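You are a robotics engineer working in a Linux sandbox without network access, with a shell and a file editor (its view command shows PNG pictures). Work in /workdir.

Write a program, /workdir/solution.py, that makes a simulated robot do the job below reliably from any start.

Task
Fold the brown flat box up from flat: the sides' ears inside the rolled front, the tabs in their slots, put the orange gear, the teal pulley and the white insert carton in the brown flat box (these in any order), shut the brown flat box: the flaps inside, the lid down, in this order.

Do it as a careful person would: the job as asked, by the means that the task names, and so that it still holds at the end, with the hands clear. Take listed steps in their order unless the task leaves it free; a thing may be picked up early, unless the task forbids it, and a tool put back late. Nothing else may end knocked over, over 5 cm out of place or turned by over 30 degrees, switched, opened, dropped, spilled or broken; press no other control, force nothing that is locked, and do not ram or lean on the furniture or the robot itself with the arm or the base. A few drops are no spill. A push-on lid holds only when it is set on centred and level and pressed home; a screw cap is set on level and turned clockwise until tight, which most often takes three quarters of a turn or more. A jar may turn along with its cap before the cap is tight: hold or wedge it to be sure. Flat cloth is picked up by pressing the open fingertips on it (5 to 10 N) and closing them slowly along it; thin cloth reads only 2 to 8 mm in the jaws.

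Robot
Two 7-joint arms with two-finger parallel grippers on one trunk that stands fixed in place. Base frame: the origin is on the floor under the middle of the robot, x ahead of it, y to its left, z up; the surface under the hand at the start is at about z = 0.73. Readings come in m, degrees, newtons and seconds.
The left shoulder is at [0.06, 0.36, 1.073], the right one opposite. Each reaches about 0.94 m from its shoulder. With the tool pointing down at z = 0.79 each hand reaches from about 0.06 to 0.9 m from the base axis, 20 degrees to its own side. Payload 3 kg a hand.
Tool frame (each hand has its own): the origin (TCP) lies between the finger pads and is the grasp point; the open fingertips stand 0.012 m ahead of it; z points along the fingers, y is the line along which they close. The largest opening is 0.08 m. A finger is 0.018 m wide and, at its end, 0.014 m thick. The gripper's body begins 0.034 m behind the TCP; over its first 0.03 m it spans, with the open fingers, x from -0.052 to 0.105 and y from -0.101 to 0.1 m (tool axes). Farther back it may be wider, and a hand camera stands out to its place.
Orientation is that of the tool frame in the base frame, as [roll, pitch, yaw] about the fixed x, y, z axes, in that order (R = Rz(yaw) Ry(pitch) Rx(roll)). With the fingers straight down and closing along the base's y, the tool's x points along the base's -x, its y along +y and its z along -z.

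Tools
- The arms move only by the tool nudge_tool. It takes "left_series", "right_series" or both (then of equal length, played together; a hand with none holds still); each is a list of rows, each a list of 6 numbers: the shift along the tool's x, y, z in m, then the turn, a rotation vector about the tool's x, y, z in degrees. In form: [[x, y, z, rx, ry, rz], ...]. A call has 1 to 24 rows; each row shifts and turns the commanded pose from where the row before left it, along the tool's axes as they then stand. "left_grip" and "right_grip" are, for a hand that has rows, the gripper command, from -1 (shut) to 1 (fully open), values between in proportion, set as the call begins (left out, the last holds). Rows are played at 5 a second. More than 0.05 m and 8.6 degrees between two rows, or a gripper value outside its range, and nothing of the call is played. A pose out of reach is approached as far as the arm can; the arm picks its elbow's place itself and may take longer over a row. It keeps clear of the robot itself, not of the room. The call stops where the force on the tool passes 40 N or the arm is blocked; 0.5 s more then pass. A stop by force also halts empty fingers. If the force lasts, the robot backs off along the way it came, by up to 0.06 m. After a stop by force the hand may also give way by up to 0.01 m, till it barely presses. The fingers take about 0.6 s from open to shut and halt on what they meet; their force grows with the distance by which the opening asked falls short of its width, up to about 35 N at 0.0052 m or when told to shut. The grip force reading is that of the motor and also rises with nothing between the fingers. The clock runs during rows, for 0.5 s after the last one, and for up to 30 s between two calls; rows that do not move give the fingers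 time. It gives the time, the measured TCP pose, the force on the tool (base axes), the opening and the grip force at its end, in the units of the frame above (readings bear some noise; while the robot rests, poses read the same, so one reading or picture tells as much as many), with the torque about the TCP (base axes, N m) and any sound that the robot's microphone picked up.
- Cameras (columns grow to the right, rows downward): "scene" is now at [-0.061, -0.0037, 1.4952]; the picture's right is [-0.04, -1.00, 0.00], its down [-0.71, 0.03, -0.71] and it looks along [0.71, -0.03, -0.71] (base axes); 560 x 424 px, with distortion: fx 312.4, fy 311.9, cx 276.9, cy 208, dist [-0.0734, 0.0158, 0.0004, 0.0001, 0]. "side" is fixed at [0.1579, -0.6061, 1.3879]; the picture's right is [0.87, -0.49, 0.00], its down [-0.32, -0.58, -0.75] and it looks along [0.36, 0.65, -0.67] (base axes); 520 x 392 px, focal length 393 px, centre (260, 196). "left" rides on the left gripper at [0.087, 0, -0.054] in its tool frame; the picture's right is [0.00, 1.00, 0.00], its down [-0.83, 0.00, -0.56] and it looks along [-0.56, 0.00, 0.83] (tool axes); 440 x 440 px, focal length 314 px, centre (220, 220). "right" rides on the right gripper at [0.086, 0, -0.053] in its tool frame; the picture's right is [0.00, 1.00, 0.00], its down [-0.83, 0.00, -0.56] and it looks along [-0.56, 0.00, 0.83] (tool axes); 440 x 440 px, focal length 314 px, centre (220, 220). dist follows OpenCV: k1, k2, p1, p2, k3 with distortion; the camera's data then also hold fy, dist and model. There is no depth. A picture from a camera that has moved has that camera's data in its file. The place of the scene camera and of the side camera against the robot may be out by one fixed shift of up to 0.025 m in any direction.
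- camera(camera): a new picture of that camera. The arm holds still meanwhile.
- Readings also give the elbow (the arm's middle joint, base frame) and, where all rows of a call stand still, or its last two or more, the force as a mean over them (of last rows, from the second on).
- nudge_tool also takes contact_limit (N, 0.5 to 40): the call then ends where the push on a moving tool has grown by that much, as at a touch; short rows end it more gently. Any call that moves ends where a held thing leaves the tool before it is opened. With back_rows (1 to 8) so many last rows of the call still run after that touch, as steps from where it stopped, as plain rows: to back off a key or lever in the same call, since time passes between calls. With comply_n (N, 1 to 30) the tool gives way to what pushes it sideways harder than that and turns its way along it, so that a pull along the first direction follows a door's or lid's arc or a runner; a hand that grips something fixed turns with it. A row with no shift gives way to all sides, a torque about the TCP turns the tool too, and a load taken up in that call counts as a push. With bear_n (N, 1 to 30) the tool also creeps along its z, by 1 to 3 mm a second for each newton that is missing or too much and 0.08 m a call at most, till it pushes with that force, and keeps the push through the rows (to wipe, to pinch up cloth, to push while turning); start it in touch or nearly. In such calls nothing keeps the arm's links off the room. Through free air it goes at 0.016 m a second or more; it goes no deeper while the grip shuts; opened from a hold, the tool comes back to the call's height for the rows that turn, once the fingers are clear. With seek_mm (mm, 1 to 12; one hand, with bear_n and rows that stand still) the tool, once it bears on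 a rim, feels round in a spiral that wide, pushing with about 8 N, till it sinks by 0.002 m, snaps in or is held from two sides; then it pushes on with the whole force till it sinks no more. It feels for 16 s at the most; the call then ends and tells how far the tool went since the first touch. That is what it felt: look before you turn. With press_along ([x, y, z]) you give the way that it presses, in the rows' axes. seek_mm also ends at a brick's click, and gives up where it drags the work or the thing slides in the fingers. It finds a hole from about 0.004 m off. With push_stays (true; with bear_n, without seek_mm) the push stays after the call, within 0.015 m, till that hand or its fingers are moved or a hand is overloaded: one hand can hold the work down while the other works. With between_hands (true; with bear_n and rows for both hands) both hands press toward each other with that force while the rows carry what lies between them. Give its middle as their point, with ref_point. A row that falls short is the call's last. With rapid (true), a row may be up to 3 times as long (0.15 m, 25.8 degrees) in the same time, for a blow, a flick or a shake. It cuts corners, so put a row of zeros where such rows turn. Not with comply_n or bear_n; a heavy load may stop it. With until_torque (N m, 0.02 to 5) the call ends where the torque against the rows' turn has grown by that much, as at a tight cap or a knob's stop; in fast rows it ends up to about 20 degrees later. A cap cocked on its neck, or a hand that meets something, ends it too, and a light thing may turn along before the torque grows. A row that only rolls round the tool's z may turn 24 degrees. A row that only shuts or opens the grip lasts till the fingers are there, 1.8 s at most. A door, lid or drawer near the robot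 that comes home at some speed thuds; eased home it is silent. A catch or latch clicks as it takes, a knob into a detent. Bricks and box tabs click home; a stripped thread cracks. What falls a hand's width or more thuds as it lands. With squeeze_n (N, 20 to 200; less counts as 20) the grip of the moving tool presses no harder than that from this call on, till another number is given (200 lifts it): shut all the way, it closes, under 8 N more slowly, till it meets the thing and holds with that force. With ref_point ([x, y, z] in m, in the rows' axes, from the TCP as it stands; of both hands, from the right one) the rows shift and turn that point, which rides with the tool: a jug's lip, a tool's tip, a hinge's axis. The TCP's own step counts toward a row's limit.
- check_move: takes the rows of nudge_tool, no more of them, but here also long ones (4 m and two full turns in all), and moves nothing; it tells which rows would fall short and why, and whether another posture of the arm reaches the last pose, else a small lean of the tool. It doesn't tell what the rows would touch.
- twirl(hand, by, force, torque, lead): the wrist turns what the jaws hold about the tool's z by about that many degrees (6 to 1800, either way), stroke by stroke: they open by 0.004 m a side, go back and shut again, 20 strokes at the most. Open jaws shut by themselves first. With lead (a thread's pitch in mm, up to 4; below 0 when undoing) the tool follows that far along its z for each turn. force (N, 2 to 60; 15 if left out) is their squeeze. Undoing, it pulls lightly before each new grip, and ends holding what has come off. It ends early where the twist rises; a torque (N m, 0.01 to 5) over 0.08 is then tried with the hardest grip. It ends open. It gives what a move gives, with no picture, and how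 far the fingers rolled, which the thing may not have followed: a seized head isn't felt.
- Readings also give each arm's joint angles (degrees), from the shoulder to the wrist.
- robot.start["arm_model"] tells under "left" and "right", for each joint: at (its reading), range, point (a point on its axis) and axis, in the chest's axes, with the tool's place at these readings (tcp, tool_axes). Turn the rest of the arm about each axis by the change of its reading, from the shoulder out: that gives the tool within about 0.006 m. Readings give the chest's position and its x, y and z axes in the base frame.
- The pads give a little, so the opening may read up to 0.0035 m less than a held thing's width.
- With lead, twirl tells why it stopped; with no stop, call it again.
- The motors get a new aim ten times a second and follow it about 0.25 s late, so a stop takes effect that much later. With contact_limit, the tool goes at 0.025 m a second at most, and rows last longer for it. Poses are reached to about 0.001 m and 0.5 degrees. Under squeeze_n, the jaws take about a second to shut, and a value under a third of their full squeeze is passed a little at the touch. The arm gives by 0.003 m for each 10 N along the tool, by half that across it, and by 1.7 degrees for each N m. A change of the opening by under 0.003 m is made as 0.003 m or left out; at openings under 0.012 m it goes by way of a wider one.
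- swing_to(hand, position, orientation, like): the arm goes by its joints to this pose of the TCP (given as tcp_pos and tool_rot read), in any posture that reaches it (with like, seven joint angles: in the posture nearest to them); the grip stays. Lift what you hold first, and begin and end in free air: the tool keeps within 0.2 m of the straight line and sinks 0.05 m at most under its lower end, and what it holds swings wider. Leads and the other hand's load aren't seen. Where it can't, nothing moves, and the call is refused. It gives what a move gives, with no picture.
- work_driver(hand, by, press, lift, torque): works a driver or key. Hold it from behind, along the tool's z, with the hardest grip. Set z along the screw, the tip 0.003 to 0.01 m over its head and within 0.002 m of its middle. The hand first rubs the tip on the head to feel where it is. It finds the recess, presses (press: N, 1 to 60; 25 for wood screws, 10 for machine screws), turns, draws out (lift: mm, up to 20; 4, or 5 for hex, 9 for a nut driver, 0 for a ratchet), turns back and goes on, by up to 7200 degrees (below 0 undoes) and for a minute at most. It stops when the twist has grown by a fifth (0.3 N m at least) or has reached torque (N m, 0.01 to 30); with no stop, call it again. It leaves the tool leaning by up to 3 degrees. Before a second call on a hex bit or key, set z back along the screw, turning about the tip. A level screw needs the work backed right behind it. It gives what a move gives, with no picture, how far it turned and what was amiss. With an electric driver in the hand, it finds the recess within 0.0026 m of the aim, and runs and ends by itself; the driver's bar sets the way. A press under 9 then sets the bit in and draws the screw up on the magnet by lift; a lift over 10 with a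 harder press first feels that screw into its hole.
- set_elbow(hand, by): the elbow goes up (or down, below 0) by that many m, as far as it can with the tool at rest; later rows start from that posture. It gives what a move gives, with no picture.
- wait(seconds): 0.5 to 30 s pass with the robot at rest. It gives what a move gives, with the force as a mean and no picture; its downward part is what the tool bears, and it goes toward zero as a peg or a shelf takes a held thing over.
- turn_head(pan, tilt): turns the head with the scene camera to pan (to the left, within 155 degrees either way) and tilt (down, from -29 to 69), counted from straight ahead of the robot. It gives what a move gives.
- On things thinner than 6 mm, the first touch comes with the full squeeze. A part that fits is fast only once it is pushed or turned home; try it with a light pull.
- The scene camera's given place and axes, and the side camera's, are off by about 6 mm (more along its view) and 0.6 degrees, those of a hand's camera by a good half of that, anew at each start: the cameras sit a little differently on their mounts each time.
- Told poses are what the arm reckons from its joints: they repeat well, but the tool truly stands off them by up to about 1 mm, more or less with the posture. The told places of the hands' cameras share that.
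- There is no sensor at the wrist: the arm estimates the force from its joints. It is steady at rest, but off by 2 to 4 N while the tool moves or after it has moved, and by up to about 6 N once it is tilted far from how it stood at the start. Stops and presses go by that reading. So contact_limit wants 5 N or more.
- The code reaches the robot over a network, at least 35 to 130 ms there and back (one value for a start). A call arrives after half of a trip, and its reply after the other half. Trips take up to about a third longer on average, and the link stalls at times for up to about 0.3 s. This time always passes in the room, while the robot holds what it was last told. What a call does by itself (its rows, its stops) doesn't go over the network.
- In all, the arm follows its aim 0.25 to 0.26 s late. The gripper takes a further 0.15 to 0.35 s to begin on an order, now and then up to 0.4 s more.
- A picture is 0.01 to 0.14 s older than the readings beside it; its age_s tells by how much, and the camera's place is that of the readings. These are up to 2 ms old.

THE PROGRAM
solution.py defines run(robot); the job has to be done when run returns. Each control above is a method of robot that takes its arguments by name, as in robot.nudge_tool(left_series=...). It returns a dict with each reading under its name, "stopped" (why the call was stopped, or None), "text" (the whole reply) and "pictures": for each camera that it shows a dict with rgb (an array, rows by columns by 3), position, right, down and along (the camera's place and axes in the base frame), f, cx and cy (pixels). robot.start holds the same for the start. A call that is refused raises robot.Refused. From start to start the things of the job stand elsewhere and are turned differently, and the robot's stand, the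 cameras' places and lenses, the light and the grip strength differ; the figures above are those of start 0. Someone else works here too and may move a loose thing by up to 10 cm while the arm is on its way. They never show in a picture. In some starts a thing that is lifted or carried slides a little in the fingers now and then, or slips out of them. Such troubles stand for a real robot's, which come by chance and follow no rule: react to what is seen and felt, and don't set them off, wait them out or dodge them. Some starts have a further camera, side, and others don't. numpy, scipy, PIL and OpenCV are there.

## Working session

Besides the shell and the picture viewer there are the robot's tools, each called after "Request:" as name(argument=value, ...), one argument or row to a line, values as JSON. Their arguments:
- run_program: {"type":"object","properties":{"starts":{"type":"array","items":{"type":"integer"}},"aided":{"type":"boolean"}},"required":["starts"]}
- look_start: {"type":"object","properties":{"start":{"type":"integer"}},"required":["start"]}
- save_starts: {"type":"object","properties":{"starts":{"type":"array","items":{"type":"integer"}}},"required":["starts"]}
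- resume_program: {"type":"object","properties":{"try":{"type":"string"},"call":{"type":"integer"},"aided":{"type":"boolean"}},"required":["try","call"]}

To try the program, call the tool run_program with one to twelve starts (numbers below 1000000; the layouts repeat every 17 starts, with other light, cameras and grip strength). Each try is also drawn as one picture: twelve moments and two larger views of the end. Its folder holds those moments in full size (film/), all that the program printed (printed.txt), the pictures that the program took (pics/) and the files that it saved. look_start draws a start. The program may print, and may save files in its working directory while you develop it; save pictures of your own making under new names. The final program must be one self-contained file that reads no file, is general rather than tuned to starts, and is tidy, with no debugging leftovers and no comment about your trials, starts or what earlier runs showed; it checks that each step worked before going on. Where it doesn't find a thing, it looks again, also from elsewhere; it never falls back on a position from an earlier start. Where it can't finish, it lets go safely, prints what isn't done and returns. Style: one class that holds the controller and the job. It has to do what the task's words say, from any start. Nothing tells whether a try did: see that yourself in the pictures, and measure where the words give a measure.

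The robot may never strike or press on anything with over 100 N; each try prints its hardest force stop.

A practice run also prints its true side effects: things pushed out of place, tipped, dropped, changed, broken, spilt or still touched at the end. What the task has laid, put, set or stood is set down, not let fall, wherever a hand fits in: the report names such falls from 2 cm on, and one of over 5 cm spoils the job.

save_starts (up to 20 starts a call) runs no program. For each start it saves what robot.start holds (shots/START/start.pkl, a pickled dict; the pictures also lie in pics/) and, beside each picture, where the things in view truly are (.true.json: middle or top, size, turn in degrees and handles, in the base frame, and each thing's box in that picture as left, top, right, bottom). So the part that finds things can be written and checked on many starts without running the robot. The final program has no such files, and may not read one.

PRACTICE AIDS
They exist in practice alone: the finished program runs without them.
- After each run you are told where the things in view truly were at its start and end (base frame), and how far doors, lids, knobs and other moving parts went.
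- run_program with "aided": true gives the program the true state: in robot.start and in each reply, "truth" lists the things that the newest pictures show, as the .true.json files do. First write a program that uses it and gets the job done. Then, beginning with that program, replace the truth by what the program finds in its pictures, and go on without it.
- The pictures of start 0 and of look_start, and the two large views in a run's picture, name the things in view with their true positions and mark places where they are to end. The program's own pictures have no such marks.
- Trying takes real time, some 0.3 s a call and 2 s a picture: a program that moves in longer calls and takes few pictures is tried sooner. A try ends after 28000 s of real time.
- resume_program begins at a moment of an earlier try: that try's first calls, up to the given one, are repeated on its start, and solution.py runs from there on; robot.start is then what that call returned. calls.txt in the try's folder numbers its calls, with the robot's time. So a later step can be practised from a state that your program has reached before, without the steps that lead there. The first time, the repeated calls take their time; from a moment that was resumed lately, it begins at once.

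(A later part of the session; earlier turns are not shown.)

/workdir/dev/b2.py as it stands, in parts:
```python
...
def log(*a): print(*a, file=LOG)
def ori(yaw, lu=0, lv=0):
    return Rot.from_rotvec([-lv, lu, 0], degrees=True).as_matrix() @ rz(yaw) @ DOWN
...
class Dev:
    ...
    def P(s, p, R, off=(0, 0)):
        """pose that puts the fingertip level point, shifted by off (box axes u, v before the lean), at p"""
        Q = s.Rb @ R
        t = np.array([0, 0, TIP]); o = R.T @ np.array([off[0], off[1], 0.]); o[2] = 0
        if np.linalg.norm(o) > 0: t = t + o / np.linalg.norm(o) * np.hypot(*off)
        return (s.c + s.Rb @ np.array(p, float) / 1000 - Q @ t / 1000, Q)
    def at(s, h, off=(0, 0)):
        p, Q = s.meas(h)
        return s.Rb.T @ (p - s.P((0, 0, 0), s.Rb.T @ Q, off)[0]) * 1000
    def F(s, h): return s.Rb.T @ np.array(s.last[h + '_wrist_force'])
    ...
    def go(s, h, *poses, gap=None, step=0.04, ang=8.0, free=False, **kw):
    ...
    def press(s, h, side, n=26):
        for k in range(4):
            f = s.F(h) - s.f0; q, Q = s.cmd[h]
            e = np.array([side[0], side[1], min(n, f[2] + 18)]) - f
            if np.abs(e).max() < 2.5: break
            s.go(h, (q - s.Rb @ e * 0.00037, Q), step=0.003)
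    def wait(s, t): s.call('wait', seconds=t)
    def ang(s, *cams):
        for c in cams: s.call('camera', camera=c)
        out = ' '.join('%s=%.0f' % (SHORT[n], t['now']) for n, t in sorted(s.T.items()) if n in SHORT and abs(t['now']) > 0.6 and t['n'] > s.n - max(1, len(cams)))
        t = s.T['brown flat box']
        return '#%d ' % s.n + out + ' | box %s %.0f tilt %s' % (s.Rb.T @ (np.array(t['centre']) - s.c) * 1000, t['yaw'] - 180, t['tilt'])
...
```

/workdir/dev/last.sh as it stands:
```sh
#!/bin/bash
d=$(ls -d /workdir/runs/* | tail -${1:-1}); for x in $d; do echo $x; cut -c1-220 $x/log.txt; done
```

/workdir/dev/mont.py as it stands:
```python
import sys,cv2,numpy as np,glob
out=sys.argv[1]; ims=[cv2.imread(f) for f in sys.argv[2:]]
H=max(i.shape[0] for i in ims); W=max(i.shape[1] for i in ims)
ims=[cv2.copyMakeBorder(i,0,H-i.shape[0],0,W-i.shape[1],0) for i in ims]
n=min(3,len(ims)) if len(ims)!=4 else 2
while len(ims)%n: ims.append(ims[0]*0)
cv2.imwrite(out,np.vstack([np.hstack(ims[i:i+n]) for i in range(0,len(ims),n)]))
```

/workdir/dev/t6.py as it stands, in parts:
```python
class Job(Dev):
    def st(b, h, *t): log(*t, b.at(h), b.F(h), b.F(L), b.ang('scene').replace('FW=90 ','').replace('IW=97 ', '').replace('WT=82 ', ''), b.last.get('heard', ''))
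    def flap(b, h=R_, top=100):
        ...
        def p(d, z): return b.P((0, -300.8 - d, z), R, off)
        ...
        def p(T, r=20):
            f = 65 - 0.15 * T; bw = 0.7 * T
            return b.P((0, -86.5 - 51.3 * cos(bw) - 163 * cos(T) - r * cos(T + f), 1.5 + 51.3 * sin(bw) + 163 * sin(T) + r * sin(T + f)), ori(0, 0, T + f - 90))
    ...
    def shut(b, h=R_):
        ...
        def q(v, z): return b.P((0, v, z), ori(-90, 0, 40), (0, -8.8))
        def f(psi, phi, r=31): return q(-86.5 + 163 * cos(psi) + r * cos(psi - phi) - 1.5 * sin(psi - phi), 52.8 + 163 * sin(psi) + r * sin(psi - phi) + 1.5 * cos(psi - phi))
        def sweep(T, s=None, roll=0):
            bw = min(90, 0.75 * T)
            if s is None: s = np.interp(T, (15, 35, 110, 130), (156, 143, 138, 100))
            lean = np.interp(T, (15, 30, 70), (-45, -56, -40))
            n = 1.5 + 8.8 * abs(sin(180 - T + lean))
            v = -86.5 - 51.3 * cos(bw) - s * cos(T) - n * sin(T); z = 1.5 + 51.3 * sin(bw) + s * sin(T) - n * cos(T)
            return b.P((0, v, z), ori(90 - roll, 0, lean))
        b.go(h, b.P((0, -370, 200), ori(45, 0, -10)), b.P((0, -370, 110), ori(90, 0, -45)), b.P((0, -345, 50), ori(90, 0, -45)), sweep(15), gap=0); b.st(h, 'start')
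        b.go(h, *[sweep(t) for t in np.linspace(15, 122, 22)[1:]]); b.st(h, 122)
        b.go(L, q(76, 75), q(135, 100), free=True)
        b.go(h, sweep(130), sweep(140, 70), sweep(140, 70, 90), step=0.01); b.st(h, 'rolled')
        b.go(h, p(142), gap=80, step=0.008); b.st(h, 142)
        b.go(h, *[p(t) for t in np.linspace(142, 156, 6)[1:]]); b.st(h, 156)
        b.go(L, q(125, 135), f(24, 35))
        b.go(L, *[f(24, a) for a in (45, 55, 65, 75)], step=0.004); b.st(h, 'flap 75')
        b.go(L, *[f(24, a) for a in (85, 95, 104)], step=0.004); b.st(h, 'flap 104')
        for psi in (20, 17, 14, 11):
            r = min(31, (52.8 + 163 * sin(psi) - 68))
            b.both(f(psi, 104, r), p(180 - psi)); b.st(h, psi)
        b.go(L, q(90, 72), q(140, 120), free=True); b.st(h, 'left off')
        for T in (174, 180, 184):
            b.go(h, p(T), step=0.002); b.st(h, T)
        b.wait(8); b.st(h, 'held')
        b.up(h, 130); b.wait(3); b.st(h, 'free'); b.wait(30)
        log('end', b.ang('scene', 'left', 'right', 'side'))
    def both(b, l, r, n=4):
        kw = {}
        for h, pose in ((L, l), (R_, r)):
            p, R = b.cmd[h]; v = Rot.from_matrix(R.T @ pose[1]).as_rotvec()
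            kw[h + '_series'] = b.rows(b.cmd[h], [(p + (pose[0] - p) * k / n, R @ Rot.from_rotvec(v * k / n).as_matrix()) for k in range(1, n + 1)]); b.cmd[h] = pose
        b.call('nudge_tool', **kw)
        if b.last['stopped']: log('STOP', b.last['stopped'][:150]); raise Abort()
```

```bash
cd /workdir && dev/last.sh; d=$(ls -d runs/* | tail -1); python3 dev/mont.py v/m.png $(ls $d/pics/*side.png | tail -1) $(ls $d/pics/*left.png | tail -1); tail -1 $d/calls.txt
```

```text
/workdir/runs/039_start11
start [   0.1 -289.8   43. ] [-5.2 -1.4 -0.9] [-0.9  1.  17.5] #3 fbe=86 fw=91 FS=89 LID=4 flap=59 nbe=86 nw=93 NS=89 | box [0. 0. 2.] -353 tilt 0 
122 [  0.  -28.7 152.3] [-4.3 -1.4  2.4] [-0.8  0.7 17.3] #5 BW=90 fbe=90 fw=91 FS=89 LID=32 flap=59 nw=93 NS=89 | box [0. 0. 2.] -353 tilt 0 
rolled [ -0.5 -34.   98.8] [-3.6 -0.2 -0.9] [ 0.5 -0.1 -0.4] #8 BW=35 fbe=86 fw=91 FS=89 LID=10 flap=59 nbe=86 nw=93 NS=89 | box [ 25.6 224.6   1. ] -338 tilt 0 
142 [  0.1 -58.4  75.9] [-4.2  0.7 -0.2] [ 0.4 -0.  -0.3] #10 BW=35 fbe=86 fw=91 FS=89 LID=10 flap=59 nbe=86 nw=93 NS=89 | box [ 25.7 225.6   1. ] -337 tilt 0 
156 [ -0.2 -48.8  60.4] [-4.2 -0.7  0.8] [ 0.4 -0.  -0.4] #12 BW=32 fbe=86 fw=91 FS=89 LID=10 flap=59 nw=93 NS=89 | box [ 28.1 237.3   1. ] -338 tilt 0 
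flap 75 [  0.5 -48.2  60.4] [-5.  -0.4 -0.3] [0.1 2.8 1.8] #15 BW=32 fbe=86 fw=91 FS=89 LID=10 flap=59 nw=93 NS=89 | box [ 28.3 238.3   1. ] -338 tilt 0 
flap 104 [  0.5 -48.3  60.4] [-5.  -0.5 -0.3] [-0.   2.4 -0.2] #17 BW=32 fbe=86 fw=91 FS=89 LID=10 flap=59 nw=93 NS=89 | box [ 28.3 238.3   1. ] -338 tilt 0 
20 [ -0.4 -48.4  58.2] [-4.2 -1.4 -0.7] [-0.3  0.3  1.5] #19 BW=31 fbe=86 fw=91 FS=89 LID=10 flap=59 nw=93 NS=89 | box [ 29.2 246.3   1. ] -339 tilt 0 
17 [ -0.  -47.4  55.2] [-3.9  0.1 -0.6] [ 0.5 -0.1  1.6] #21 BW=29 fbe=86 fw=91 FS=89 LID=9 flap=59 nw=93 NS=89 | box [ 30.3 255.2   1. ] -339 tilt 0 
14 [  0.  -47.6  53.6] [-4.3 -1.   0.6] [ 0.5 -0.4  1.7] #23 BW=28 fbe=86 fw=91 FS=89 LID=9 flap=59 nw=93 NS=89 | box [ 31.9 260.    1. ] -340 tilt 0 
11 [  0.2 -47.5  50.9] [-4.  -0.3  0.5] [0.9 0.6 0.4] #25 BW=26 fbe=86 fw=91 FS=89 LID=9 flap=59 nw=93 NS=89 | box [ 33.7 265.9   1. ] -340 tilt 0 thud
left off [  0.5 -47.8  50.9] [-3.6 -0.3  0.1] [ 0.4 -0.2  0.1] #27 BW=26 fbe=86 fw=91 FS=89 LID=9 flap=59 nw=93 NS=89 | box [ 33.7 265.9   1. ] -340 tilt 0 
174 [ -0.  -47.7  47.6] [-2.   0.7 -0.5] [-0.5  0.1  0.2] #29 BW=26 fbe=86 fw=91 FS=89 LID=9 flap=59 nw=93 NS=89 | box [ 36.  276.7   4. ] -341 tilt 2 
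180 [  0.3 -49.1  43.8] [-2.4 -0.3  0.1] [-0.6  0.5  0.1] #31 BW=26 fbe=86 fw=91 FS=89 LID=9 flap=59 nw=92 NS=89 | box [ 39.8 291.3   9. ] -342 tilt 5 
184 [  0.5 -49.1  41.8] [-2.6 -0.6  0.1] [-0.5  0.5 -0.3] #33 BW=25 fbe=86 fw=91 FS=89 LID=9 flap=59 nw=92 NS=89 | box [ 41.8 299.1  13. ] -343 tilt 8 
held [  0.4 -49.2  41.6] [-2.9 -0.4 -0.1] [-0.6  0.5 -0.2] #35 BW=25 fbe=86 fw=91 FS=89 LID=9 flap=59 nw=92 NS=89 | box [ 41.9 300.1  13. ] -343 tilt 7 
free [  0.4 -49.3 129.3] [-2.2 -0.2 -1.1] [-0.5  0.4 -0.4] #38 BW=26 fbe=86 fw=91 FS=89 LID=8 flap=59 nw=92 NS=89 | box [ 41.9 300.1   1. ] -342 tilt 0 
end #43 BW=26 IW=97 fbe=86 fw=91 FS=89 LID=8 flap=59 nbe=86 nw=92 NS=89 WT=82 | box [ 41.9 300.1   1. ] -342 tilt 0
325 575.4 s camera
```

View /workdir/v/m.png

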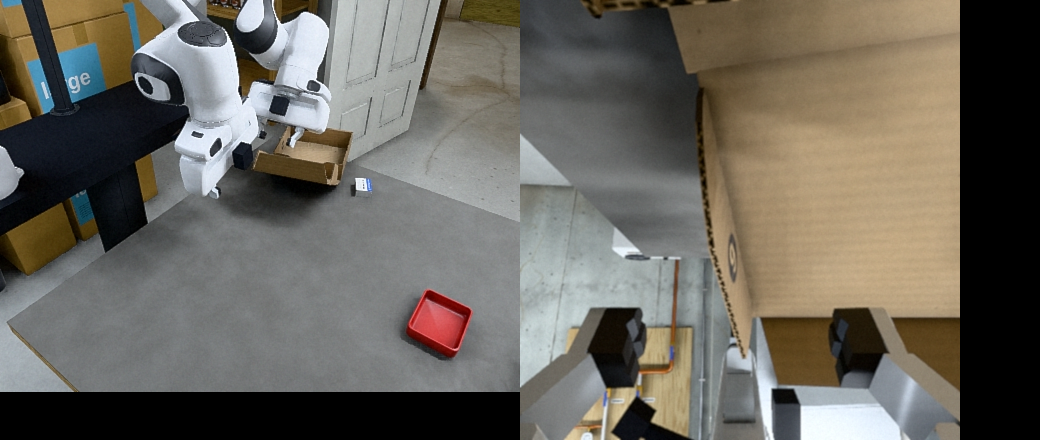

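```bash
cd /workdir
sed -n '282,296p' runs/039_start11/calls.txt; ls runs/039_start11/film runs/039_start11/pics | head -40
```

```text
282 495.4 s camera
283 495.5 s camera
284 499.9 s nudge_tool
285 499.9 s camera
286 504.7 s nudge_tool
287 504.8 s camera
288 506.0 s nudge_tool
289 510.4 s nudge_tool
290 510.4 s camera
291 512.0 s nudge_tool
292 512.1 s camera
293 513.7 s nudge_tool
294 513.8 s camera
295 515.7 s nudge_tool
296 518.6 s nudge_tool
runs/039_start11/film:
00_439s.png
01_491s.png
02_495s.png
03_510s.png
04_514s.png
05_521s.png
06_524s.png
07_527s.png
08_529s.png
09_540s.png
10_575s.png
11_575s.png

runs/039_start11/pics:
329_scene.json
329_scene.png
330_scene.json
330_scene.png
332_scene.json
332_scene.png
334_scene.json
334_scene.png
337_scene.json
337_scene.png
339_scene.json
339_scene.png
341_scene.json
341_scene.png
344_scene.json
344_scene.png
346_scene.json
346_scene.png
348_scene.json
348_scene.png
350_scene.json
350_scene.png
352_scene.json
352_scene.png
354_scene.json
```

```bash
cd /workdir && python3 - <<'E'
s=open('dev/t6.py').read()
s=s.replace("np.linspace(15, 122, 22)[1:]]); b.st(h, 122)","np.linspace(15, 136, 24)[1:]]); b.st(h, 136); b.wait(6); b.st(h, 136)")
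s=s.replace("        b.go(L, q(76, 75), q(135, 100), free=True)\n        b.go(h, sweep(130), sweep(140, 70)","        b.go(L, q(80, 70), q(135, 90), free=True); b.st(h, 'released'); b.wait(3); b.st(h, 'waited')\n        b.go(h, sweep(143, 70)")
s=s.replace("sweep(140, 70, 90)","sweep(143, 70, 90)").replace("b.go(h, p(142), gap=80, step=0.008); b.st(h, 142)","b.go(h, p(145), gap=80, step=0.008); b.st(h, 145)").replace("np.linspace(142, 156, 6)","np.linspace(145, 156, 6)")
s=s.replace("(15, 35, 110, 130), (156, 143, 138, 100)","(15, 35, 110, 136), (156, 143, 138, 100)")
open('dev/t6.py','w').write(s)
E
cat dev/b2.py dev/t6.py > solution.py
```

```text
(no output)
```

Request:
resume_program(
  try="038_start11",
  call=282,
  aided=true,
)

```text
start 11: the program ran to its end; ended at 586 s after 48 calls; force stops 0; side effects: parts box lid is still touched; picture: runs/040_start11/film.png
truly, at the start (base frame, m): brown flat box middle [0.605, -0.07, 0.731], turned -174.0 degrees; orange gear middle [0.524, 0.178, 0.741], turned 11.0 degrees; brown flat box inside top [0.605, -0.072, 0.733], turned -174.0 degrees; teal pulley middle [0.607, 0.193, 0.74], turned 3.0 degrees; white insert carton middle [0.776, 0.18, 0.74], turned -62.0 degrees; brown flat box back wall middle [0.617, -0.182, 0.731], turned to -0.0 degrees (shut 90.0, open 0.0); brown flat box right back ear middle [0.506, -0.194, 0.731], turned to 0.0 degrees (shut 90.0, open 0.0); brown flat box right side middle [0.493, -0.083, 0.731], turned to 0.0 degrees (shut 90.0, open 0.0); brown flat box lid middle [0.629, -0.288, 0.731], turned to 0.0 degrees (shut 90.0, open 0.0); brown flat box right lid wing middle [0.528, -0.303, 0.731], turned to 0.0 degrees (shut 90.0, open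 0.0); brown flat box left back ear middle [0.729, -0.169, 0.731], turned to 0.0 degrees (shut 90.0, open 0.0); brown flat box left side middle [0.716, -0.058, 0.731], turned to 0.0 degrees (shut 90.0, open 0.0); brown flat box left lid wing middle [0.731, -0.28, 0.731], turned to 0.0 degrees (shut 90.0, open 0.0); brown flat box front wall middle [0.593, 0.041, 0.731], turned to -0.0 degrees (shut 90.0, open 0.0); brown flat box inner wall middle [0.586, 0.098, 0.731], turned to -0.0 degrees (shut 90.0, open 0.0); brown flat box right front ear middle [0.481, 0.029, 0.731], turned to -0.0 degrees (shut 90.0, open 0.0)
truly, at the end (base frame, m): brown flat box middle [0.592, 0.093, 0.732], turned -172.0 degrees; orange gear middle [0.521, 0.196, 0.741], turned 14.0 degrees; brown flat box inside top [0.592, 0.091, 0.733], turned -172.0 degrees; teal pulley middle [0.605, 0.205, 0.74], turned -1.0 degrees; white insert carton middle [0.776, 0.18, 0.74], turned -62.0 degrees; brown flat box lid middle [0.607, -0.021, 0.858], turned to 26.7 degrees (shut 90.0, open 0.0); brown flat box wall top middle [0.581, 0.176, 0.783], turned to 82.2 degrees (shut 90.0, open 0.0); brown flat box right lid wing middle [0.524, -0.013, 0.862], turned to 93.3 degrees (shut 90.0, open 0.0); brown flat box right side middle [0.505, 0.081, 0.757], turned to 88.8 degrees (shut 90.0, open 0.0); brown flat box inner wall middle [0.581, 0.172, 0.758], turned to 96.9 degrees (shut 90.0, open 0.0); brown flat box left lid wing middle [0.685, 0.009, 0.862], turned to 90.9 degrees (shut 90.0, open 0.0); brown flat box right back ear middle [0.545, 0.001, 0.758], turned to 87.2 degrees (shut 90.0, open 0.0); brown flat box lid flap middle [0.605, -0.007, 0.951], turned to 58.8 degrees (shut 90.0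, open 0.0); brown flat box left side middle [0.678, 0.104, 0.757], turned to 88.8 degrees (shut 90.0, open 0.0); brown flat box back wall middle [0.605, -0.005, 0.754], turned to 60.8 degrees (shut 90.0, open 0.0); brown flat box left back ear middle [0.661, 0.017, 0.758], turned to 87.2 degrees (shut 90.0, open 0.0)
truly, parts that move: brown flat box back wall turns from 90 (shut) to 0 (open) degrees: -0 at the start, -0 to 90.5 on the way, 60.8 at the end; brown flat box right back ear turns from 90 (shut) to 0 (open) degrees: 0 at the start, 0 to 87.2 on the way, 87.2 at the end; brown flat box right side turns from 90 (shut) to 0 (open) degrees: 0 at the start, 0 to 88.9 on the way, 88.8 at the end; brown flat box lid turns from 90 (shut) to 0 (open) degrees: 0 at the start, 0 to 45.3 on the way, 26.7 at the end; brown flat box right lid wing turns from 90 (shut) to 0 (open) degrees: 0 at the start, 0 to 93.4 on the way, 93.3 at the end; brown flat box left back ear turns from 90 (shut) to 0 (open) degrees: 0 at the start, 0 to 90 on the way, 87.2 at the end; brown flat box left side turns from 90 (shut) to 0 (open) degrees: 0 at the start, 0 to 88.9 on the way, 88.8 at the end; brown flat box left lid wing turns from 90 (shut) to 0 (open) degrees: 0 at the start, 0 to 90.9 on the way, 90.9 at the end
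```

```bash
cd /workdir && dev/last.sh; d=$(ls -d runs/* | tail -1); python3 dev/mont.py v/m.png $(ls $d/pics/*side.png | tail -1) $(ls $d/pics/*left.png | tail -1); tail -1 $d/calls.txt
```

```text
/workdir/runs/040_start11
start [  -0.1 -290.1   43.1] [-5.1 -1.2 -0.6] [-1.   0.5 16.6] #3 fbe=86 fw=91 FS=89 LID=5 flap=59 nbe=86 nw=93 NS=89 | box [0. 0. 2.] -353 tilt 0 
136 [  0.1 -16.  123.9] [-5.2 -1.7  1.3] [ 0.1  1.1 16.5] #5 BW=90 fbe=90 fw=91 FS=89 LID=45 flap=59 nw=93 NS=89 | box [0. 0. 2.] -353 tilt 0 
136 [ -0.  -16.4 123.7] [-4.3 -1.1  1.8] [ 0.2  0.9 16.4] #7 BW=90 fbe=90 fw=91 FS=89 LID=45 flap=59 nw=93 NS=89 | box [0. 0. 1.] -353 tilt 0 
released [  0.2 -16.5 123.1] [-4.7 -2.  -1.1] [ 1.   1.4 -1.2] #9 BW=55 fw=91 FS=89 LID=25 flap=59 nbe=87 nw=93 NS=89 | box [ -0.8 133.1   2. ] -353 tilt 0 
waited [  0.2 -16.4 123.2] [-4.7 -1.9 -1.1] [ 1.   1.6 -1.1] #11 BW=55 fw=91 FS=89 LID=25 flap=59 nbe=87 nw=93 NS=89 | box [ -0.8 133.1   2. ] -353 tilt 0 
rolled [ -0.2 -31.8  96.6] [-5.3 -0.3 -1.6] [ 1.   1.5 -1.2] #13 BW=57 fbe=87 fw=91 FS=89 LID=26 nbe=87 nw=93 NS=89 | box [ 10.8 145.8   1. ] -350 tilt 0 
145 [ -0.5 -55.7  73. ] [-4.7  0.6  1. ] [ 1.   1.5 -1.1] #15 BW=51 fbe=86 fw=91 FS=89 LID=25 nbe=86 nw=93 NS=89 | box [ 10.8 145.8   1. ] -350 tilt 0 
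156 [  0.3 -48.3  60.9] [-5.7 -1.1  1.9] [ 1.   1.4 -1.1] #17 BW=52 fbe=86 fw=91 FS=89 LID=25 nbe=86 nw=93 NS=89 | box [ 10.8 145.8   1. ] -350 tilt 0 
flap 75 [  0.3 -48.4  60.8] [-4.3 -0.8  0.4] [0.5 1.  1.3] #20 BW=52 fbe=86 fw=91 FS=89 LID=25 flap=59 nbe=86 nw=93 NS=89 | box [  9.9 145.9   1. ] -350 tilt 0 
flap 104 [  0.3 -48.5  60.8] [-4.2 -0.9  0.4] [ 1.2  2.7 -0.2] #22 BW=52 fbe=86 fw=91 FS=89 LID=25 flap=59 nbe=86 nw=93 NS=89 | box [  9.9 145.9   1. ] -350 tilt 0 
20 [  0.4 -48.5  57.5] [-3.4 -0.9 -0.4] [-0.7 -0.   2. ] #24 BW=54 fbe=87 fw=91 FS=89 LID=25 flap=59 nbe=87 nw=93 NS=89 | box [  9.9 145.9   2. ] -350 tilt 0 
17 [  0.3 -47.7  56.3] [-3.  -1.2 -0.7] [1.  1.2 1.8] #26 BW=56 fbe=87 fw=91 FS=89 LID=25 flap=59 nbe=87 nw=93 NS=89 | box [  9.9 145.9   1. ] -351 tilt 0 
14 [  0.3 -47.4  53.6] [-3.4 -0.6 -0.2] [1.1 0.4 2. ] #28 BW=57 fbe=87 fw=91 FS=89 LID=25 flap=59 nbe=87 nw=93 NS=89 | box [  9.9 145.9   1. ] -351 tilt 0 
11 [  0.  -46.9  51.8] [-3.5 -0.5 -0.1] [0.8 0.3 1.8] #30 BW=58 fbe=87 fw=91 FS=89 LID=25 flap=59 nbe=87 nw=93 NS=89 | box [  9. 147.   1.] -351 tilt 0 
left off [  0.3 -47.8  51.1] [-2.9 -0.1 -0.4] [ 0.3  0.7 -0.9] #32 BW=58 fbe=87 fw=91 FS=89 LID=25 nbe=87 nw=93 NS=89 | box [  9.1 148.    2. ] -351 tilt 0 
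174 [  0.3 -47.8  47.9] [-3.   0.2  0.6] [ 0.4  1.2 -0.5] #34 BW=60 fbe=87 fw=91 FS=89 LID=26 nbe=87 nw=93 NS=89 | box [  9.2 149.    1. ] -351 tilt 0 
180 [  0.5 -48.6  43.5] [-2.6 -0.5 -0.2] [ 0.4  1.6 -0.3] #36 BW=61 fbe=87 fw=91 FS=89 LID=26 nbe=87 nw=93 NS=89 | box [  9.7 153.    1. ] -352 tilt 0 
184 [  0.  -49.5  41.7] [-0.9 -0.3 -0.4] [ 0.5  1.3 -0.5] #38 BW=60 fw=91 FS=89 LID=26 flap=59 nbe=87 nw=93 NS=89 | box [  9.3 158.    1. ] -352 tilt 0 
held [ -0.  -49.1  41.7] [-1.2 -0.3 -0.2] [ 0.4  1.6 -0.5] #40 BW=60 fw=91 FS=89 LID=26 flap=59 nbe=87 nw=93 NS=89 | box [  9.3 158.    2. ] -352 tilt 0 
free [  0.5 -49.5 129.7] [-2.8  0.7 -1.2] [ 0.6  1.2 -0.8] #43 BW=61 fw=91 FS=89 LID=27 flap=59 nbe=87 nw=93 NS=89 | box [  9.6 160.    2. ] -352 tilt 0 
end #48 BW=61 FW=90 IW=97 fbe=87 fw=91 FS=89 LID=27 flap=59 nbe=87 nw=93 NS=89 WT=82 | box [  9.6 160.    2. ] -352 tilt 0
330 585.8 s camera
```

View /workdir/v/m.png

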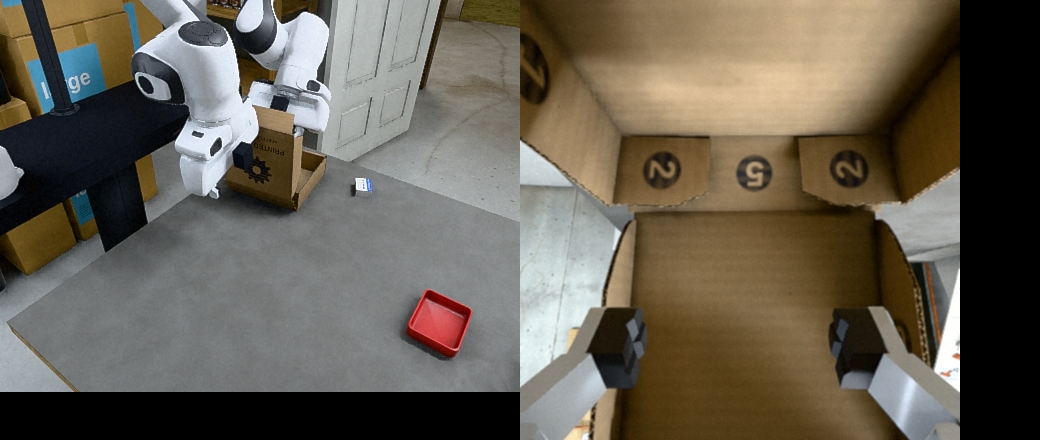

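```bash
cd /workdir
python3 - <<'E'
s=open('dev/t6.py').read()
a=s.index("        b.go(h, b.P((0, -370, 200)"); e=s.index("        b.go(L, *[f(24, a) for a in (45")
s=s[:a]+"""        RL = ori(-90, 0, 55)
        def pin(v, z): return b.P((0, v, z), RL, (0, 8.8))
        b.go(L, b.P((0, 84, 64), ori(-90, 0, 40), (0, 8.8)), pin(83, 64), step=0.004); b.f0 = b.F(L)
        b.go(L, pin(83, 51), step=0.003); b.press(L, (0, 0), 14); log('pin', b.at(L, (0, 8.8)), b.F(L), b.ang())
        b.go(h, b.P((0, -370, 200), ori(45, 0, -10)), b.P((0, -370, 110), ori(90, 0, -45)), b.P((0, -345, 50), ori(90, 0, -45)), sweep(15), gap=0); b.st(h, 'start')
        b.go(h, *[sweep(t) for t in np.linspace(15, 132, 24)[1:]]); b.st(h, 132)
        b.go(h, sweep(138, 70), sweep(138, 70, 90), step=0.01); b.st(h, 'rolled')
        b.go(h, p(140, 80), gap=80, step=0.008); b.st(h, 140)
        b.go(h, *[p(t) for t in np.linspace(142, 148, 4)]); b.st(h, 148)
        b.both(pin(85, 59), p(150), 3); b.both(pin(140, 75), p(156), 4); b.st(h, 'released')
        b.go(L, q(135, 135), f(24, 35)); b.st(h, 'ready')
"""+s[e:]
open('dev/t6.py','w').write(s)
E
cat dev/b2.py dev/t6.py > solution.py
```

```text
(no output)
```

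Request:
resume_program(
  try="038_start11",
  call=282,
  aided=true,
)

```text
start 11: the program ran to its end; ended at 580 s after 50 calls; force stops 0; side effects: parts box lid is still touched; picture: runs/041_start11/film.png
truly, at the start (base frame, m): brown flat box middle [0.605, -0.07, 0.731], turned -174.0 degrees; orange gear middle [0.524, 0.178, 0.741], turned 11.0 degrees; brown flat box inside top [0.605, -0.072, 0.733], turned -174.0 degrees; teal pulley middle [0.607, 0.193, 0.74], turned 3.0 degrees; white insert carton middle [0.776, 0.18, 0.74], turned -62.0 degrees; brown flat box back wall middle [0.617, -0.182, 0.731], turned to -0.0 degrees (shut 90.0, open 0.0); brown flat box right back ear middle [0.506, -0.194, 0.731], turned to 0.0 degrees (shut 90.0, open 0.0); brown flat box right side middle [0.493, -0.083, 0.731], turned to 0.0 degrees (shut 90.0, open 0.0); brown flat box lid middle [0.629, -0.288, 0.731], turned to 0.0 degrees (shut 90.0, open 0.0); brown flat box right lid wing middle [0.528, -0.303, 0.731], turned to 0.0 degrees (shut 90.0, open 0.0); brown flat box left back ear middle [0.729, -0.169, 0.731], turned to 0.0 degrees (shut 90.0, open 0.0); brown flat box left side middle [0.716, -0.058, 0.731], turned to 0.0 degrees (shut 90.0, open 0.0); brown flat box left lid wing middle [0.731, -0.28, 0.731], turned to 0.0 degrees (shut 90.0, open 0.0); brown flat box front wall middle [0.593, 0.041, 0.731], turned to -0.0 degrees (shut 90.0, open 0.0); brown flat box inner wall middle [0.586, 0.098, 0.731], turned to -0.0 degrees (shut 90.0, open 0.0); brown flat box right front ear middle [0.481, 0.029, 0.731], turned to -0.0 degrees (shut 90.0, open 0.0)
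truly, at the end (base frame, m): brown flat box middle [0.598, -0.048, 0.731], turned -173.0 degrees; orange gear middle [0.524, 0.178, 0.741], turned 11.0 degrees; brown flat box inside top [0.598, -0.05, 0.733], turned -173.0 degrees; teal pulley middle [0.607, 0.193, 0.74], turned 3.0 degrees; white insert carton middle [0.776, 0.18, 0.74], turned -62.0 degrees; brown flat box lid middle [0.603, -0.089, 0.84], turned to 57.2 degrees (shut 90.0, open 0.0); brown flat box wall top middle [0.587, 0.035, 0.783], turned to 82.5 degrees (shut 90.0, open 0.0); brown flat box left lid wing middle [0.682, -0.062, 0.828], turned to 90.1 degrees (shut 90.0, open 0.0); brown flat box front wall middle [0.586, 0.038, 0.757], turned to 89.5 degrees (shut 90.0, open 0.0); brown flat box right lid wing middle [0.52, -0.083, 0.828], turned to 92.5 degrees (shut 90.0, open 0.0); brown flat box inner wall middle [0.587, 0.031, 0.758], turned to 96.6 degrees (shut 90.0, open 0.0); brown flat box lid flap middle [0.593, -0.012, 0.902], turned to 34.8 degrees (shut 90.0, open 0.0); brown flat box back wall middle [0.61, -0.14, 0.757], turned to 76.9 degrees (shut 90.0, open 0.0); brown flat box right front ear middle [0.53, 0.027, 0.758], turned to 89.6 degrees (shut 90.0, open 0.0); brown flat box left back ear middle [0.666, -0.124, 0.757], turned to 88.6 degrees (shut 90.0, open 0.0); brown flat box right back ear middle [0.551, -0.139, 0.757], turned to 88.6 degrees (shut 90.0, open 0.0)
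truly, parts that move: brown flat box back wall turns from 90 (shut) to 0 (open) degrees: -0 at the start, -0 to 90.5 on the way, 76.9 at the end; brown flat box right back ear turns from 90 (shut) to 0 (open) degrees: 0 at the start, 0 to 90.2 on the way, 88.6 at the end; brown flat box right side turns from 90 (shut) to 0 (open) degrees: 0 at the start, 0 to 88.9 on the way, 88.9 at the end; brown flat box lid turns from 90 (shut) to 0 (open) degrees: 0 at the start, 0 to 88.8 on the way, 57.2 at the end; brown flat box right lid wing turns from 90 (shut) to 0 (open) degrees: 0 at the start, 0 to 93.4 on the way, 92.5 at the end; brown flat box left back ear turns from 90 (shut) to 0 (open) degrees: 0 at the start, 0 to 90.2 on the way, 88.6 at the end; brown flat box left side turns from 90 (shut) to 0 (open) degrees: 0 at the start, 0 to 89.1 on the way, 89 at the end; brown flat box left lid wing turns from 90 (shut) to 0 (open) degrees: 0 at the start, 0 to 90.9 on the way, 90.1 at the end
```

```bash
cd /workdir && dev/last.sh; d=$(ls -d runs/* | tail -1); python3 dev/mont.py v/m.png $(ls $d/pics/*side.png | tail -1) $(ls $d/pics/*left.png | tail -1); tail -1 $d/calls.txt
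```

```text
/workdir/runs/041_start11
pin [-0.2 85.5 53.7] [ 0.1  1.  14.8] #5 FW=90 IW=97 fbe=86 fw=91 FS=89 LID=4 flap=59 nbe=86 nw=93 NS=89 WT=82 | box [-1.   0.1  1. ] -353 tilt 0
start [  -0.2 -290.    42.4] [-5.3 -2.  -0.2] [ 0.6  0.4 14.4] #7 BW=25 fbe=86 fw=91 FS=89 LID=4 flap=59 nbe=86 nw=93 NS=89 | box [-1.   0.1  1. ] -353 tilt 0 
132 [  0.1 -18.  133. ] [-4.2 -2.4  1.8] [ 0.2  1.3 15.1] #9 BW=90 fbe=90 fw=91 FS=89 LID=41 flap=59 nbe=90 nw=93 NS=89 | box [-1.   0.1  1. ] -352 tilt 0 
rolled [ -0.1 -35.6 101.3] [-5.4 -1.  -0.1] [ 0.4  0.9 14.4] #11 BW=90 fbe=90 fw=91 FS=89 LID=47 flap=59 nbe=90 nw=93 NS=89 | box [-1.   0.1  1. ] -352 tilt 0 
140 [  0.2 -58.1  81.4] [-3.7  1.4  1.6] [ 0.2  0.9 14.4] #13 BW=90 fbe=90 fw=91 FS=89 LID=49 flap=59 nbe=90 nw=93 NS=89 | box [-1.   0.1  1. ] -352 tilt 0 
148 [  0.1 -55.7  70.8] [-5.8 -3.8  3.8] [ 0.1  1.1 14.5] #15 BW=90 fbe=90 fw=91 FS=89 LID=56 flap=59 nbe=90 nw=93 NS=89 | box [-1.   0.1  1. ] -352 tilt 0 
released [ -0.4 -48.5  61.1] [-3.8 -0.1  0.9] [ 0.3 -1.2 -1. ] #18 BW=90 fbe=90 fw=91 FS=89 LID=62 flap=59 nbe=90 nw=93 NS=89 | box [-1.   8.2  1. ] -353 tilt 0 
ready [ -0.2 -48.8  61.1] [-5.3  0.1  0.9] [-0.3  3.6  0.2] #20 BW=90 fbe=90 fw=91 FS=89 LID=62 flap=72 nbe=90 nw=93 | box [-0.8 10.2  1. ] -353 tilt 0 
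flap 75 [ -0.1 -48.9  60.8] [-4.5 -1.2 -1.4] [0.1 2.9 1.8] #22 BW=89 fbe=90 fw=91 FS=89 LID=64 flap=94 nbe=90 nw=93 | box [-1.   8.2  2. ] -353 tilt 0 
flap 104 [  0.  -49.2  61.3] [-4.5 -1.7  1.3] [0.5 4.5 0.7] #24 BW=89 fbe=90 fw=91 FS=89 LID=64 flap=108 nbe=90 nw=93 | box [-0.9  9.2  1. ] -352 tilt 0 
20 [  0.  -47.8  59. ] [-2.3 -2.3  3.2] [0.1 2.9 1.3] #26 BW=89 fbe=90 fw=91 FS=89 LID=67 flap=109 nbe=90 nw=93 | box [-0.9  9.2  1. ] -352 tilt 0 
17 [  0.  -48.2  57.4] [-3.8 -2.2  5.8] [0.6 2.9 0.2] #28 BW=88 fbe=90 fw=91 FS=89 LID=71 flap=108 nbe=90 nw=93 | box [-0.9  9.2  1. ] -352 tilt 0 
14 [  0.2 -47.8  58.4] [-5.9 -2.4 10.8] [ 1.4 -1.5  3.5] #30 BW=89 fbe=90 fw=91 FS=89 LID=70 flap=109 nbe=90 nw=93 | box [-0.9  9.2  1. ] -352 tilt 0 
11 [  0.9 -47.6  59.9] [-8.6 -3.4 18.2] [ 1.7 -1.4  3.8] #32 BW=90 fbe=90 fw=91 FS=89 LID=69 flap=110 nbe=90 nw=93 | box [-0.9  9.2  1. ] -352 tilt 0 
left off [ -0.2 -47.   51.3] [-3.3 -0.1  1. ] [ 0.5 -0.1 -0.1] #34 BW=87 fbe=89 fw=90 FS=89 LID=80 flap=51 nbe=89 nw=92 WT=83 | box [-2.1 15.4  1. ] -352 tilt 0 
174 [  0.  -47.6  48.5] [-3.1 -0.2  2.2] [0.8 0.1 0. ] #36 BW=88 fbe=90 fw=90 FS=89 LID=84 flap=51 nbe=90 nw=92 WT=83 | box [-1.1 15.3  1. ] -352 tilt 0 
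180 [  0.7 -47.8  47.6] [-4.7  0.9  7.5] [0.8 0.3 0. ] #38 BW=89 fbe=90 fw=90 FS=89 LID=87 flap=38 nbe=90 nw=92 WT=83 | box [-1.3 14.3  1. ] -352 tilt 0 
184 [  0.7 -48.4  48.6] [-6.3  0.2 13.3] [0.9 0.1 0.3] #40 BW=89 fbe=90 fw=90 FS=89 LID=88 flap=26 nbe=90 nw=92 WT=83 | box [-1.3 14.3  1. ] -352 tilt 0 
held [  0.9 -48.5  47.8] [-5.2  0.2 12.1] [0.9 0.1 0.2] #42 BW=89 fbe=90 fw=90 FS=89 LID=89 flap=15 nbe=90 nw=92 WT=83 | box [-1.3 14.3  1. ] -352 tilt 0 
free [ -0.1 -49.3 129.9] [-3.1 -0.4 -1.1] [0.6 0.1 0.5] #45 BW=77 fbe=89 fw=90 FS=89 LID=57 flap=35 nbe=89 nw=92 WT=83 | box [-1.7 19.3  1. ] -353 tilt 0 
end #50 BW=77 FW=90 IW=97 fbe=89 fw=90 FS=89 LID=57 flap=35 nbe=89 nfe=90 nw=92 WT=82 | box [-1.7 19.3  1. ] -353 tilt 0
332 580.4 s camera
```

View /workdir/v/m.png

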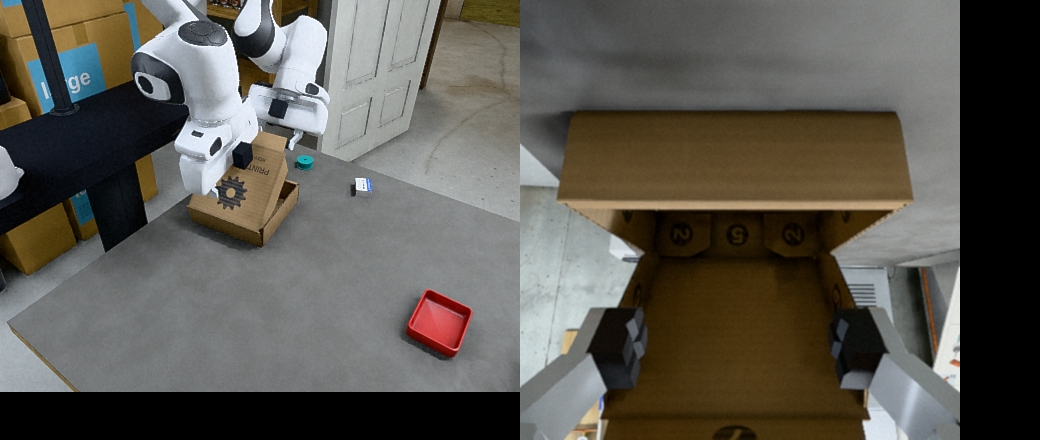

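```bash
cd /workdir && python3 - <<'E'
s=open('dev/t6.py').read()
s=s.replace("log(*t, b.at(h), b.F(h), b.F(L), b.ang('scene')","log(*t, b.at(h, (0, 40)), b.F(h), b.at(L, (0, -8.8)), b.F(L), b.ang('scene').replace('fbe=90 ', '').replace('nbe=90 ', '')")
s=s.replace("b.st(h, psi)\n","b.st(h, psi); b.ang('left', 'side', 'right')\n")
s=s.replace("b.st(h, 'flap 104')\n","b.st(h, 'flap 104'); b.ang('left')\n")
s=s.replace("        b.go(L, q(90, 72)","        return\n        b.go(L, q(90, 72)")
open('dev/t7.py','w').write(s)
E
cat dev/b2.py dev/t7.py > solution.py
```

```text
(no output)
```

Request:
resume_program(
  try="038_start11",
  call=282,
  aided=true,
)

```text
start 11: the program ran to its end; ended at 532 s after 44 calls; force stops 0; side effects: parts box roll is still touched; parts box inner is still touched; parts box lid is still touched; parts box flap is still touched; picture: runs/042_start11/film.png
truly, at the start (base frame, m): brown flat box middle [0.605, -0.07, 0.731], turned -174.0 degrees; orange gear middle [0.524, 0.178, 0.741], turned 11.0 degrees; brown flat box inside top [0.605, -0.072, 0.733], turned -174.0 degrees; teal pulley middle [0.607, 0.193, 0.74], turned 3.0 degrees; white insert carton middle [0.776, 0.18, 0.74], turned -62.0 degrees; brown flat box back wall middle [0.617, -0.182, 0.731], turned to -0.0 degrees (shut 90.0, open 0.0); brown flat box right back ear middle [0.506, -0.194, 0.731], turned to 0.0 degrees (shut 90.0, open 0.0); brown flat box right side middle [0.493, -0.083, 0.731], turned to 0.0 degrees (shut 90.0, open 0.0); brown flat box lid middle [0.629, -0.288, 0.731], turned to 0.0 degrees (shut 90.0, open 0.0); brown flat box right lid wing middle [0.528, -0.303, 0.731], turned to 0.0 degrees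 (shut 90.0, open 0.0); brown flat box left back ear middle [0.729, -0.169, 0.731], turned to 0.0 degrees (shut 90.0, open 0.0); brown flat box left side middle [0.716, -0.058, 0.731], turned to 0.0 degrees (shut 90.0, open 0.0); brown flat box left lid wing middle [0.731, -0.28, 0.731], turned to 0.0 degrees (shut 90.0, open 0.0); brown flat box front wall middle [0.593, 0.041, 0.731], turned to -0.0 degrees (shut 90.0, open 0.0); brown flat box inner wall middle [0.586, 0.098, 0.731], turned to -0.0 degrees (shut 90.0, open 0.0); brown flat box right front ear middle [0.481, 0.029, 0.731], turned to -0.0 degrees (shut 90.0, open 0.0)
truly, at the end (base frame, m): brown flat box middle [0.6, -0.058, 0.731], turned -173.0 degrees; orange gear middle [0.524, 0.178, 0.741], turned 11.0 degrees; teal pulley middle [0.607, 0.193, 0.74], turned 3.0 degrees; white insert carton middle [0.776, 0.18, 0.74], turned -62.0 degrees; brown flat box wall top middle [0.589, 0.024, 0.783], turned to 82.2 degrees (shut 90.0, open 0.0); brown flat box lid flap middle [0.591, 0.008, 0.819], turned to 109.7 degrees (shut 90.0, open 0.0); brown flat box inner wall middle [0.59, 0.021, 0.758], turned to 96.9 degrees (shut 90.0, open 0.0); brown flat box front wall middle [0.589, 0.028, 0.757], turned to 89.5 degrees (shut 90.0, open 0.0); brown flat box back wall middle [0.611, -0.144, 0.757], turned to 90.5 degrees (shut 90.0, open 0.0); brown flat box lid middle [0.601, -0.068, 0.811], turned to 68.8 degrees (shut 90.0, open 0.0); brown flat box right front ear middle [0.532, 0.017, 0.758], turned to 89.6 degrees (shut 90.0, open 0.0); brown flat box right back ear middle [0.553, -0.148, 0.758], turned to 90.0 degrees (shut 90.0, open 0.0); brown flat box left lid wing middle [0.681, -0.048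, 0.794], turned to 90.9 degrees (shut 90.0, open 0.0); brown flat box right lid wing middle [0.52, -0.068, 0.794], turned to 93.3 degrees (shut 90.0, open 0.0); brown flat box left side middle [0.686, -0.047, 0.757], turned to 88.9 degrees (shut 90.0, open 0.0); brown flat box right side middle [0.514, -0.07, 0.757], turned to 88.9 degrees (shut 90.0, open 0.0)
truly, parts that move: brown flat box back wall turns from 90 (shut) to 0 (open) degrees: -0 at the start, -0 to 90.5 on the way, 90.5 at the end; brown flat box right back ear turns from 90 (shut) to 0 (open) degrees: 0 at the start, 0 to 90 on the way, 90 at the end; brown flat box right side turns from 90 (shut) to 0 (open) degrees: 0 at the start, 0 to 88.9 on the way, 88.9 at the end; brown flat box lid turns from 90 (shut) to 0 (open) degrees: 0 at the start, 0 to 70.8 on the way, 68.8 at the end; brown flat box right lid wing turns from 90 (shut) to 0 (open) degrees: 0 at the start, 0 to 93.4 on the way, 93.3 at the end; brown flat box left back ear turns from 90 (shut) to 0 (open) degrees: 0 at the start, 0 to 90 on the way, 89.5 at the end; brown flat box left side turns from 90 (shut) to 0 (open) degrees: 0 at the start, 0 to 88.9 on the way, 88.9 at the end; brown flat box left lid wing turns from 90 (shut) to 0 (open) degrees: 0 at the start, 0 to 90.9 on the way, 90.9 at the end
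```

```bash
cd /workdir && dev/last.sh; d=$(ls -d runs/* | tail -1); python3 dev/mont.py v/m.png $(ls $d/pics/*left.png | tail -5 | sed -n '1p;3p;5p') $(ls $d/pics/*side.png | tail -1) $(ls $d/pics/*right.png | tail -1) $(ls $d/pics/*scene.png | tail -1); tail -1 $d/calls.txt
```

```text
/workdir/runs/042_start11
pin [ 0.  85.3 53.7] [ 0.4  2.4 16.2] #4 FW=90 IW=97 fbe=86 fw=91 FS=89 LID=4 flap=59 nbe=86 nw=93 NS=89 WT=82 | box [-0.9  1.1  1. ] -353 tilt 0
start [  -0.6 -261.    70.7] [-4.  -1.3 -0.1] [ 0.  75.3 68. ] [ 0.3  1.9 16. ] #6 BW=25 fbe=86 fw=91 FS=89 LID=4 flap=59 nbe=86 nw=93 NS=89 | box [-0.9  1.1  1. ] -353 tilt 0 
132 [  0.   12.9 159.1] [-3.5 -1.4  1.2] [ 0.  75.3 68. ] [ 0.2  2.6 16.9] #8 BW=90 fw=91 FS=89 LID=41 flap=59 nw=93 NS=89 | box [-1.   0.1  1. ] -353 tilt 0 
rolled [ -0.3  -5.3 126.7] [-5.1 -2.   0.8] [ 0.  75.3 68. ] [ 0.3  2.6 16.2] #10 BW=90 fw=91 FS=89 LID=47 flap=59 nw=93 NS=89 | box [-1.   0.1  2. ] -353 tilt 0 
140 [ -0.1 -26.9 105.4] [-4.1 -1.4  1.4] [ 0.  75.3 68.1] [-0.1  3.6 17.1] #12 BW=90 fw=91 FS=89 LID=49 flap=59 nw=93 NS=89 | box [-1.   0.1  1. ] -353 tilt 0 
148 [ -0.1 -24.2  95.9] [-5.6 -3.   3.2] [ 0.  75.3 68. ] [ 0.2  2.7 16.4] #14 BW=90 fw=91 FS=89 LID=55 flap=59 nw=93 NS=89 | box [-1.   0.1  1. ] -353 tilt 0 
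released [ -0.3 -16.8  85.3] [-4.1 -2.5  2. ] [ -1.7 130.4  82.1] [-0.2 -0.2 -0.4] #17 BW=90 fw=91 FS=89 LID=62 flap=59 nw=93 NS=89 | box [-1.   8.2  1. ] -353 tilt 0 
ready [ -0.  -17.   85.5] [-4.4 -1.3  1.6] [ -0.5  94.3 106.8] [-1.4  3.   1.4] #19 BW=90 fw=91 FS=89 LID=62 flap=70 nw=93 | box [-0.8 10.2  1. ] -353 tilt 0 
flap 75 [  0.1 -17.1  85.1] [-4.6 -2.8 -0.4] [-0.5 83.5 88.8] [0.1 3.  2.5] #21 BW=89 fw=91 FS=89 LID=64 flap=94 nw=93 | box [-1.   8.2  2. ] -353 tilt 0 
flap 104 [  0.3 -17.2  86.3] [-4.4 -3.   2.8] [-0.8 70.3 81.3] [1.  3.7 1.1] #23 BW=89 fw=91 FS=89 LID=63 flap=108 nw=93 | box [-0.9  9.2  1. ] -353 tilt 0 
20 [  0.3 -15.   81.8] [-4.  -2.   3.8] [-0.7 72.2 70.2] [0.7 2.1 1.2] #26 BW=89 fw=91 FS=89 LID=67 flap=108 nw=93 | box [-0.9  9.2  1. ] -353 tilt 0 
17 [ -0.1 -14.1  78.3] [-4.  -1.7  4.5] [-1.1 72.8 61.9] [0.8 1.5 2.5] #31 BW=88 fw=91 FS=89 LID=71 flap=108 nfe=90 nw=93 | box [-1.   8.2  1. ] -353 tilt 0 
14 [  0.4 -12.6  77.9] [-6.2 -1.8 10.9] [-1.1 73.  61.8] [ 0.3 -0.8  6.2] #36 BW=90 fw=91 FS=89 LID=69 flap=109 nfe=90 nw=93 NS=89 | box [-0.9  9.2  1. ] -353 tilt 0 
11 [  0.4 -12.3  77.9] [-10.8  -4.4  18.6] [-1.1 73.2 61.8] [ 1.7 -4.   5.3] #41 BW=90 fw=91 FS=89 LID=69 flap=110 nfe=90 nw=93 NS=89 | box [-0.9  9.2  1. ] -353 tilt 0 
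326 531.9 s camera
```

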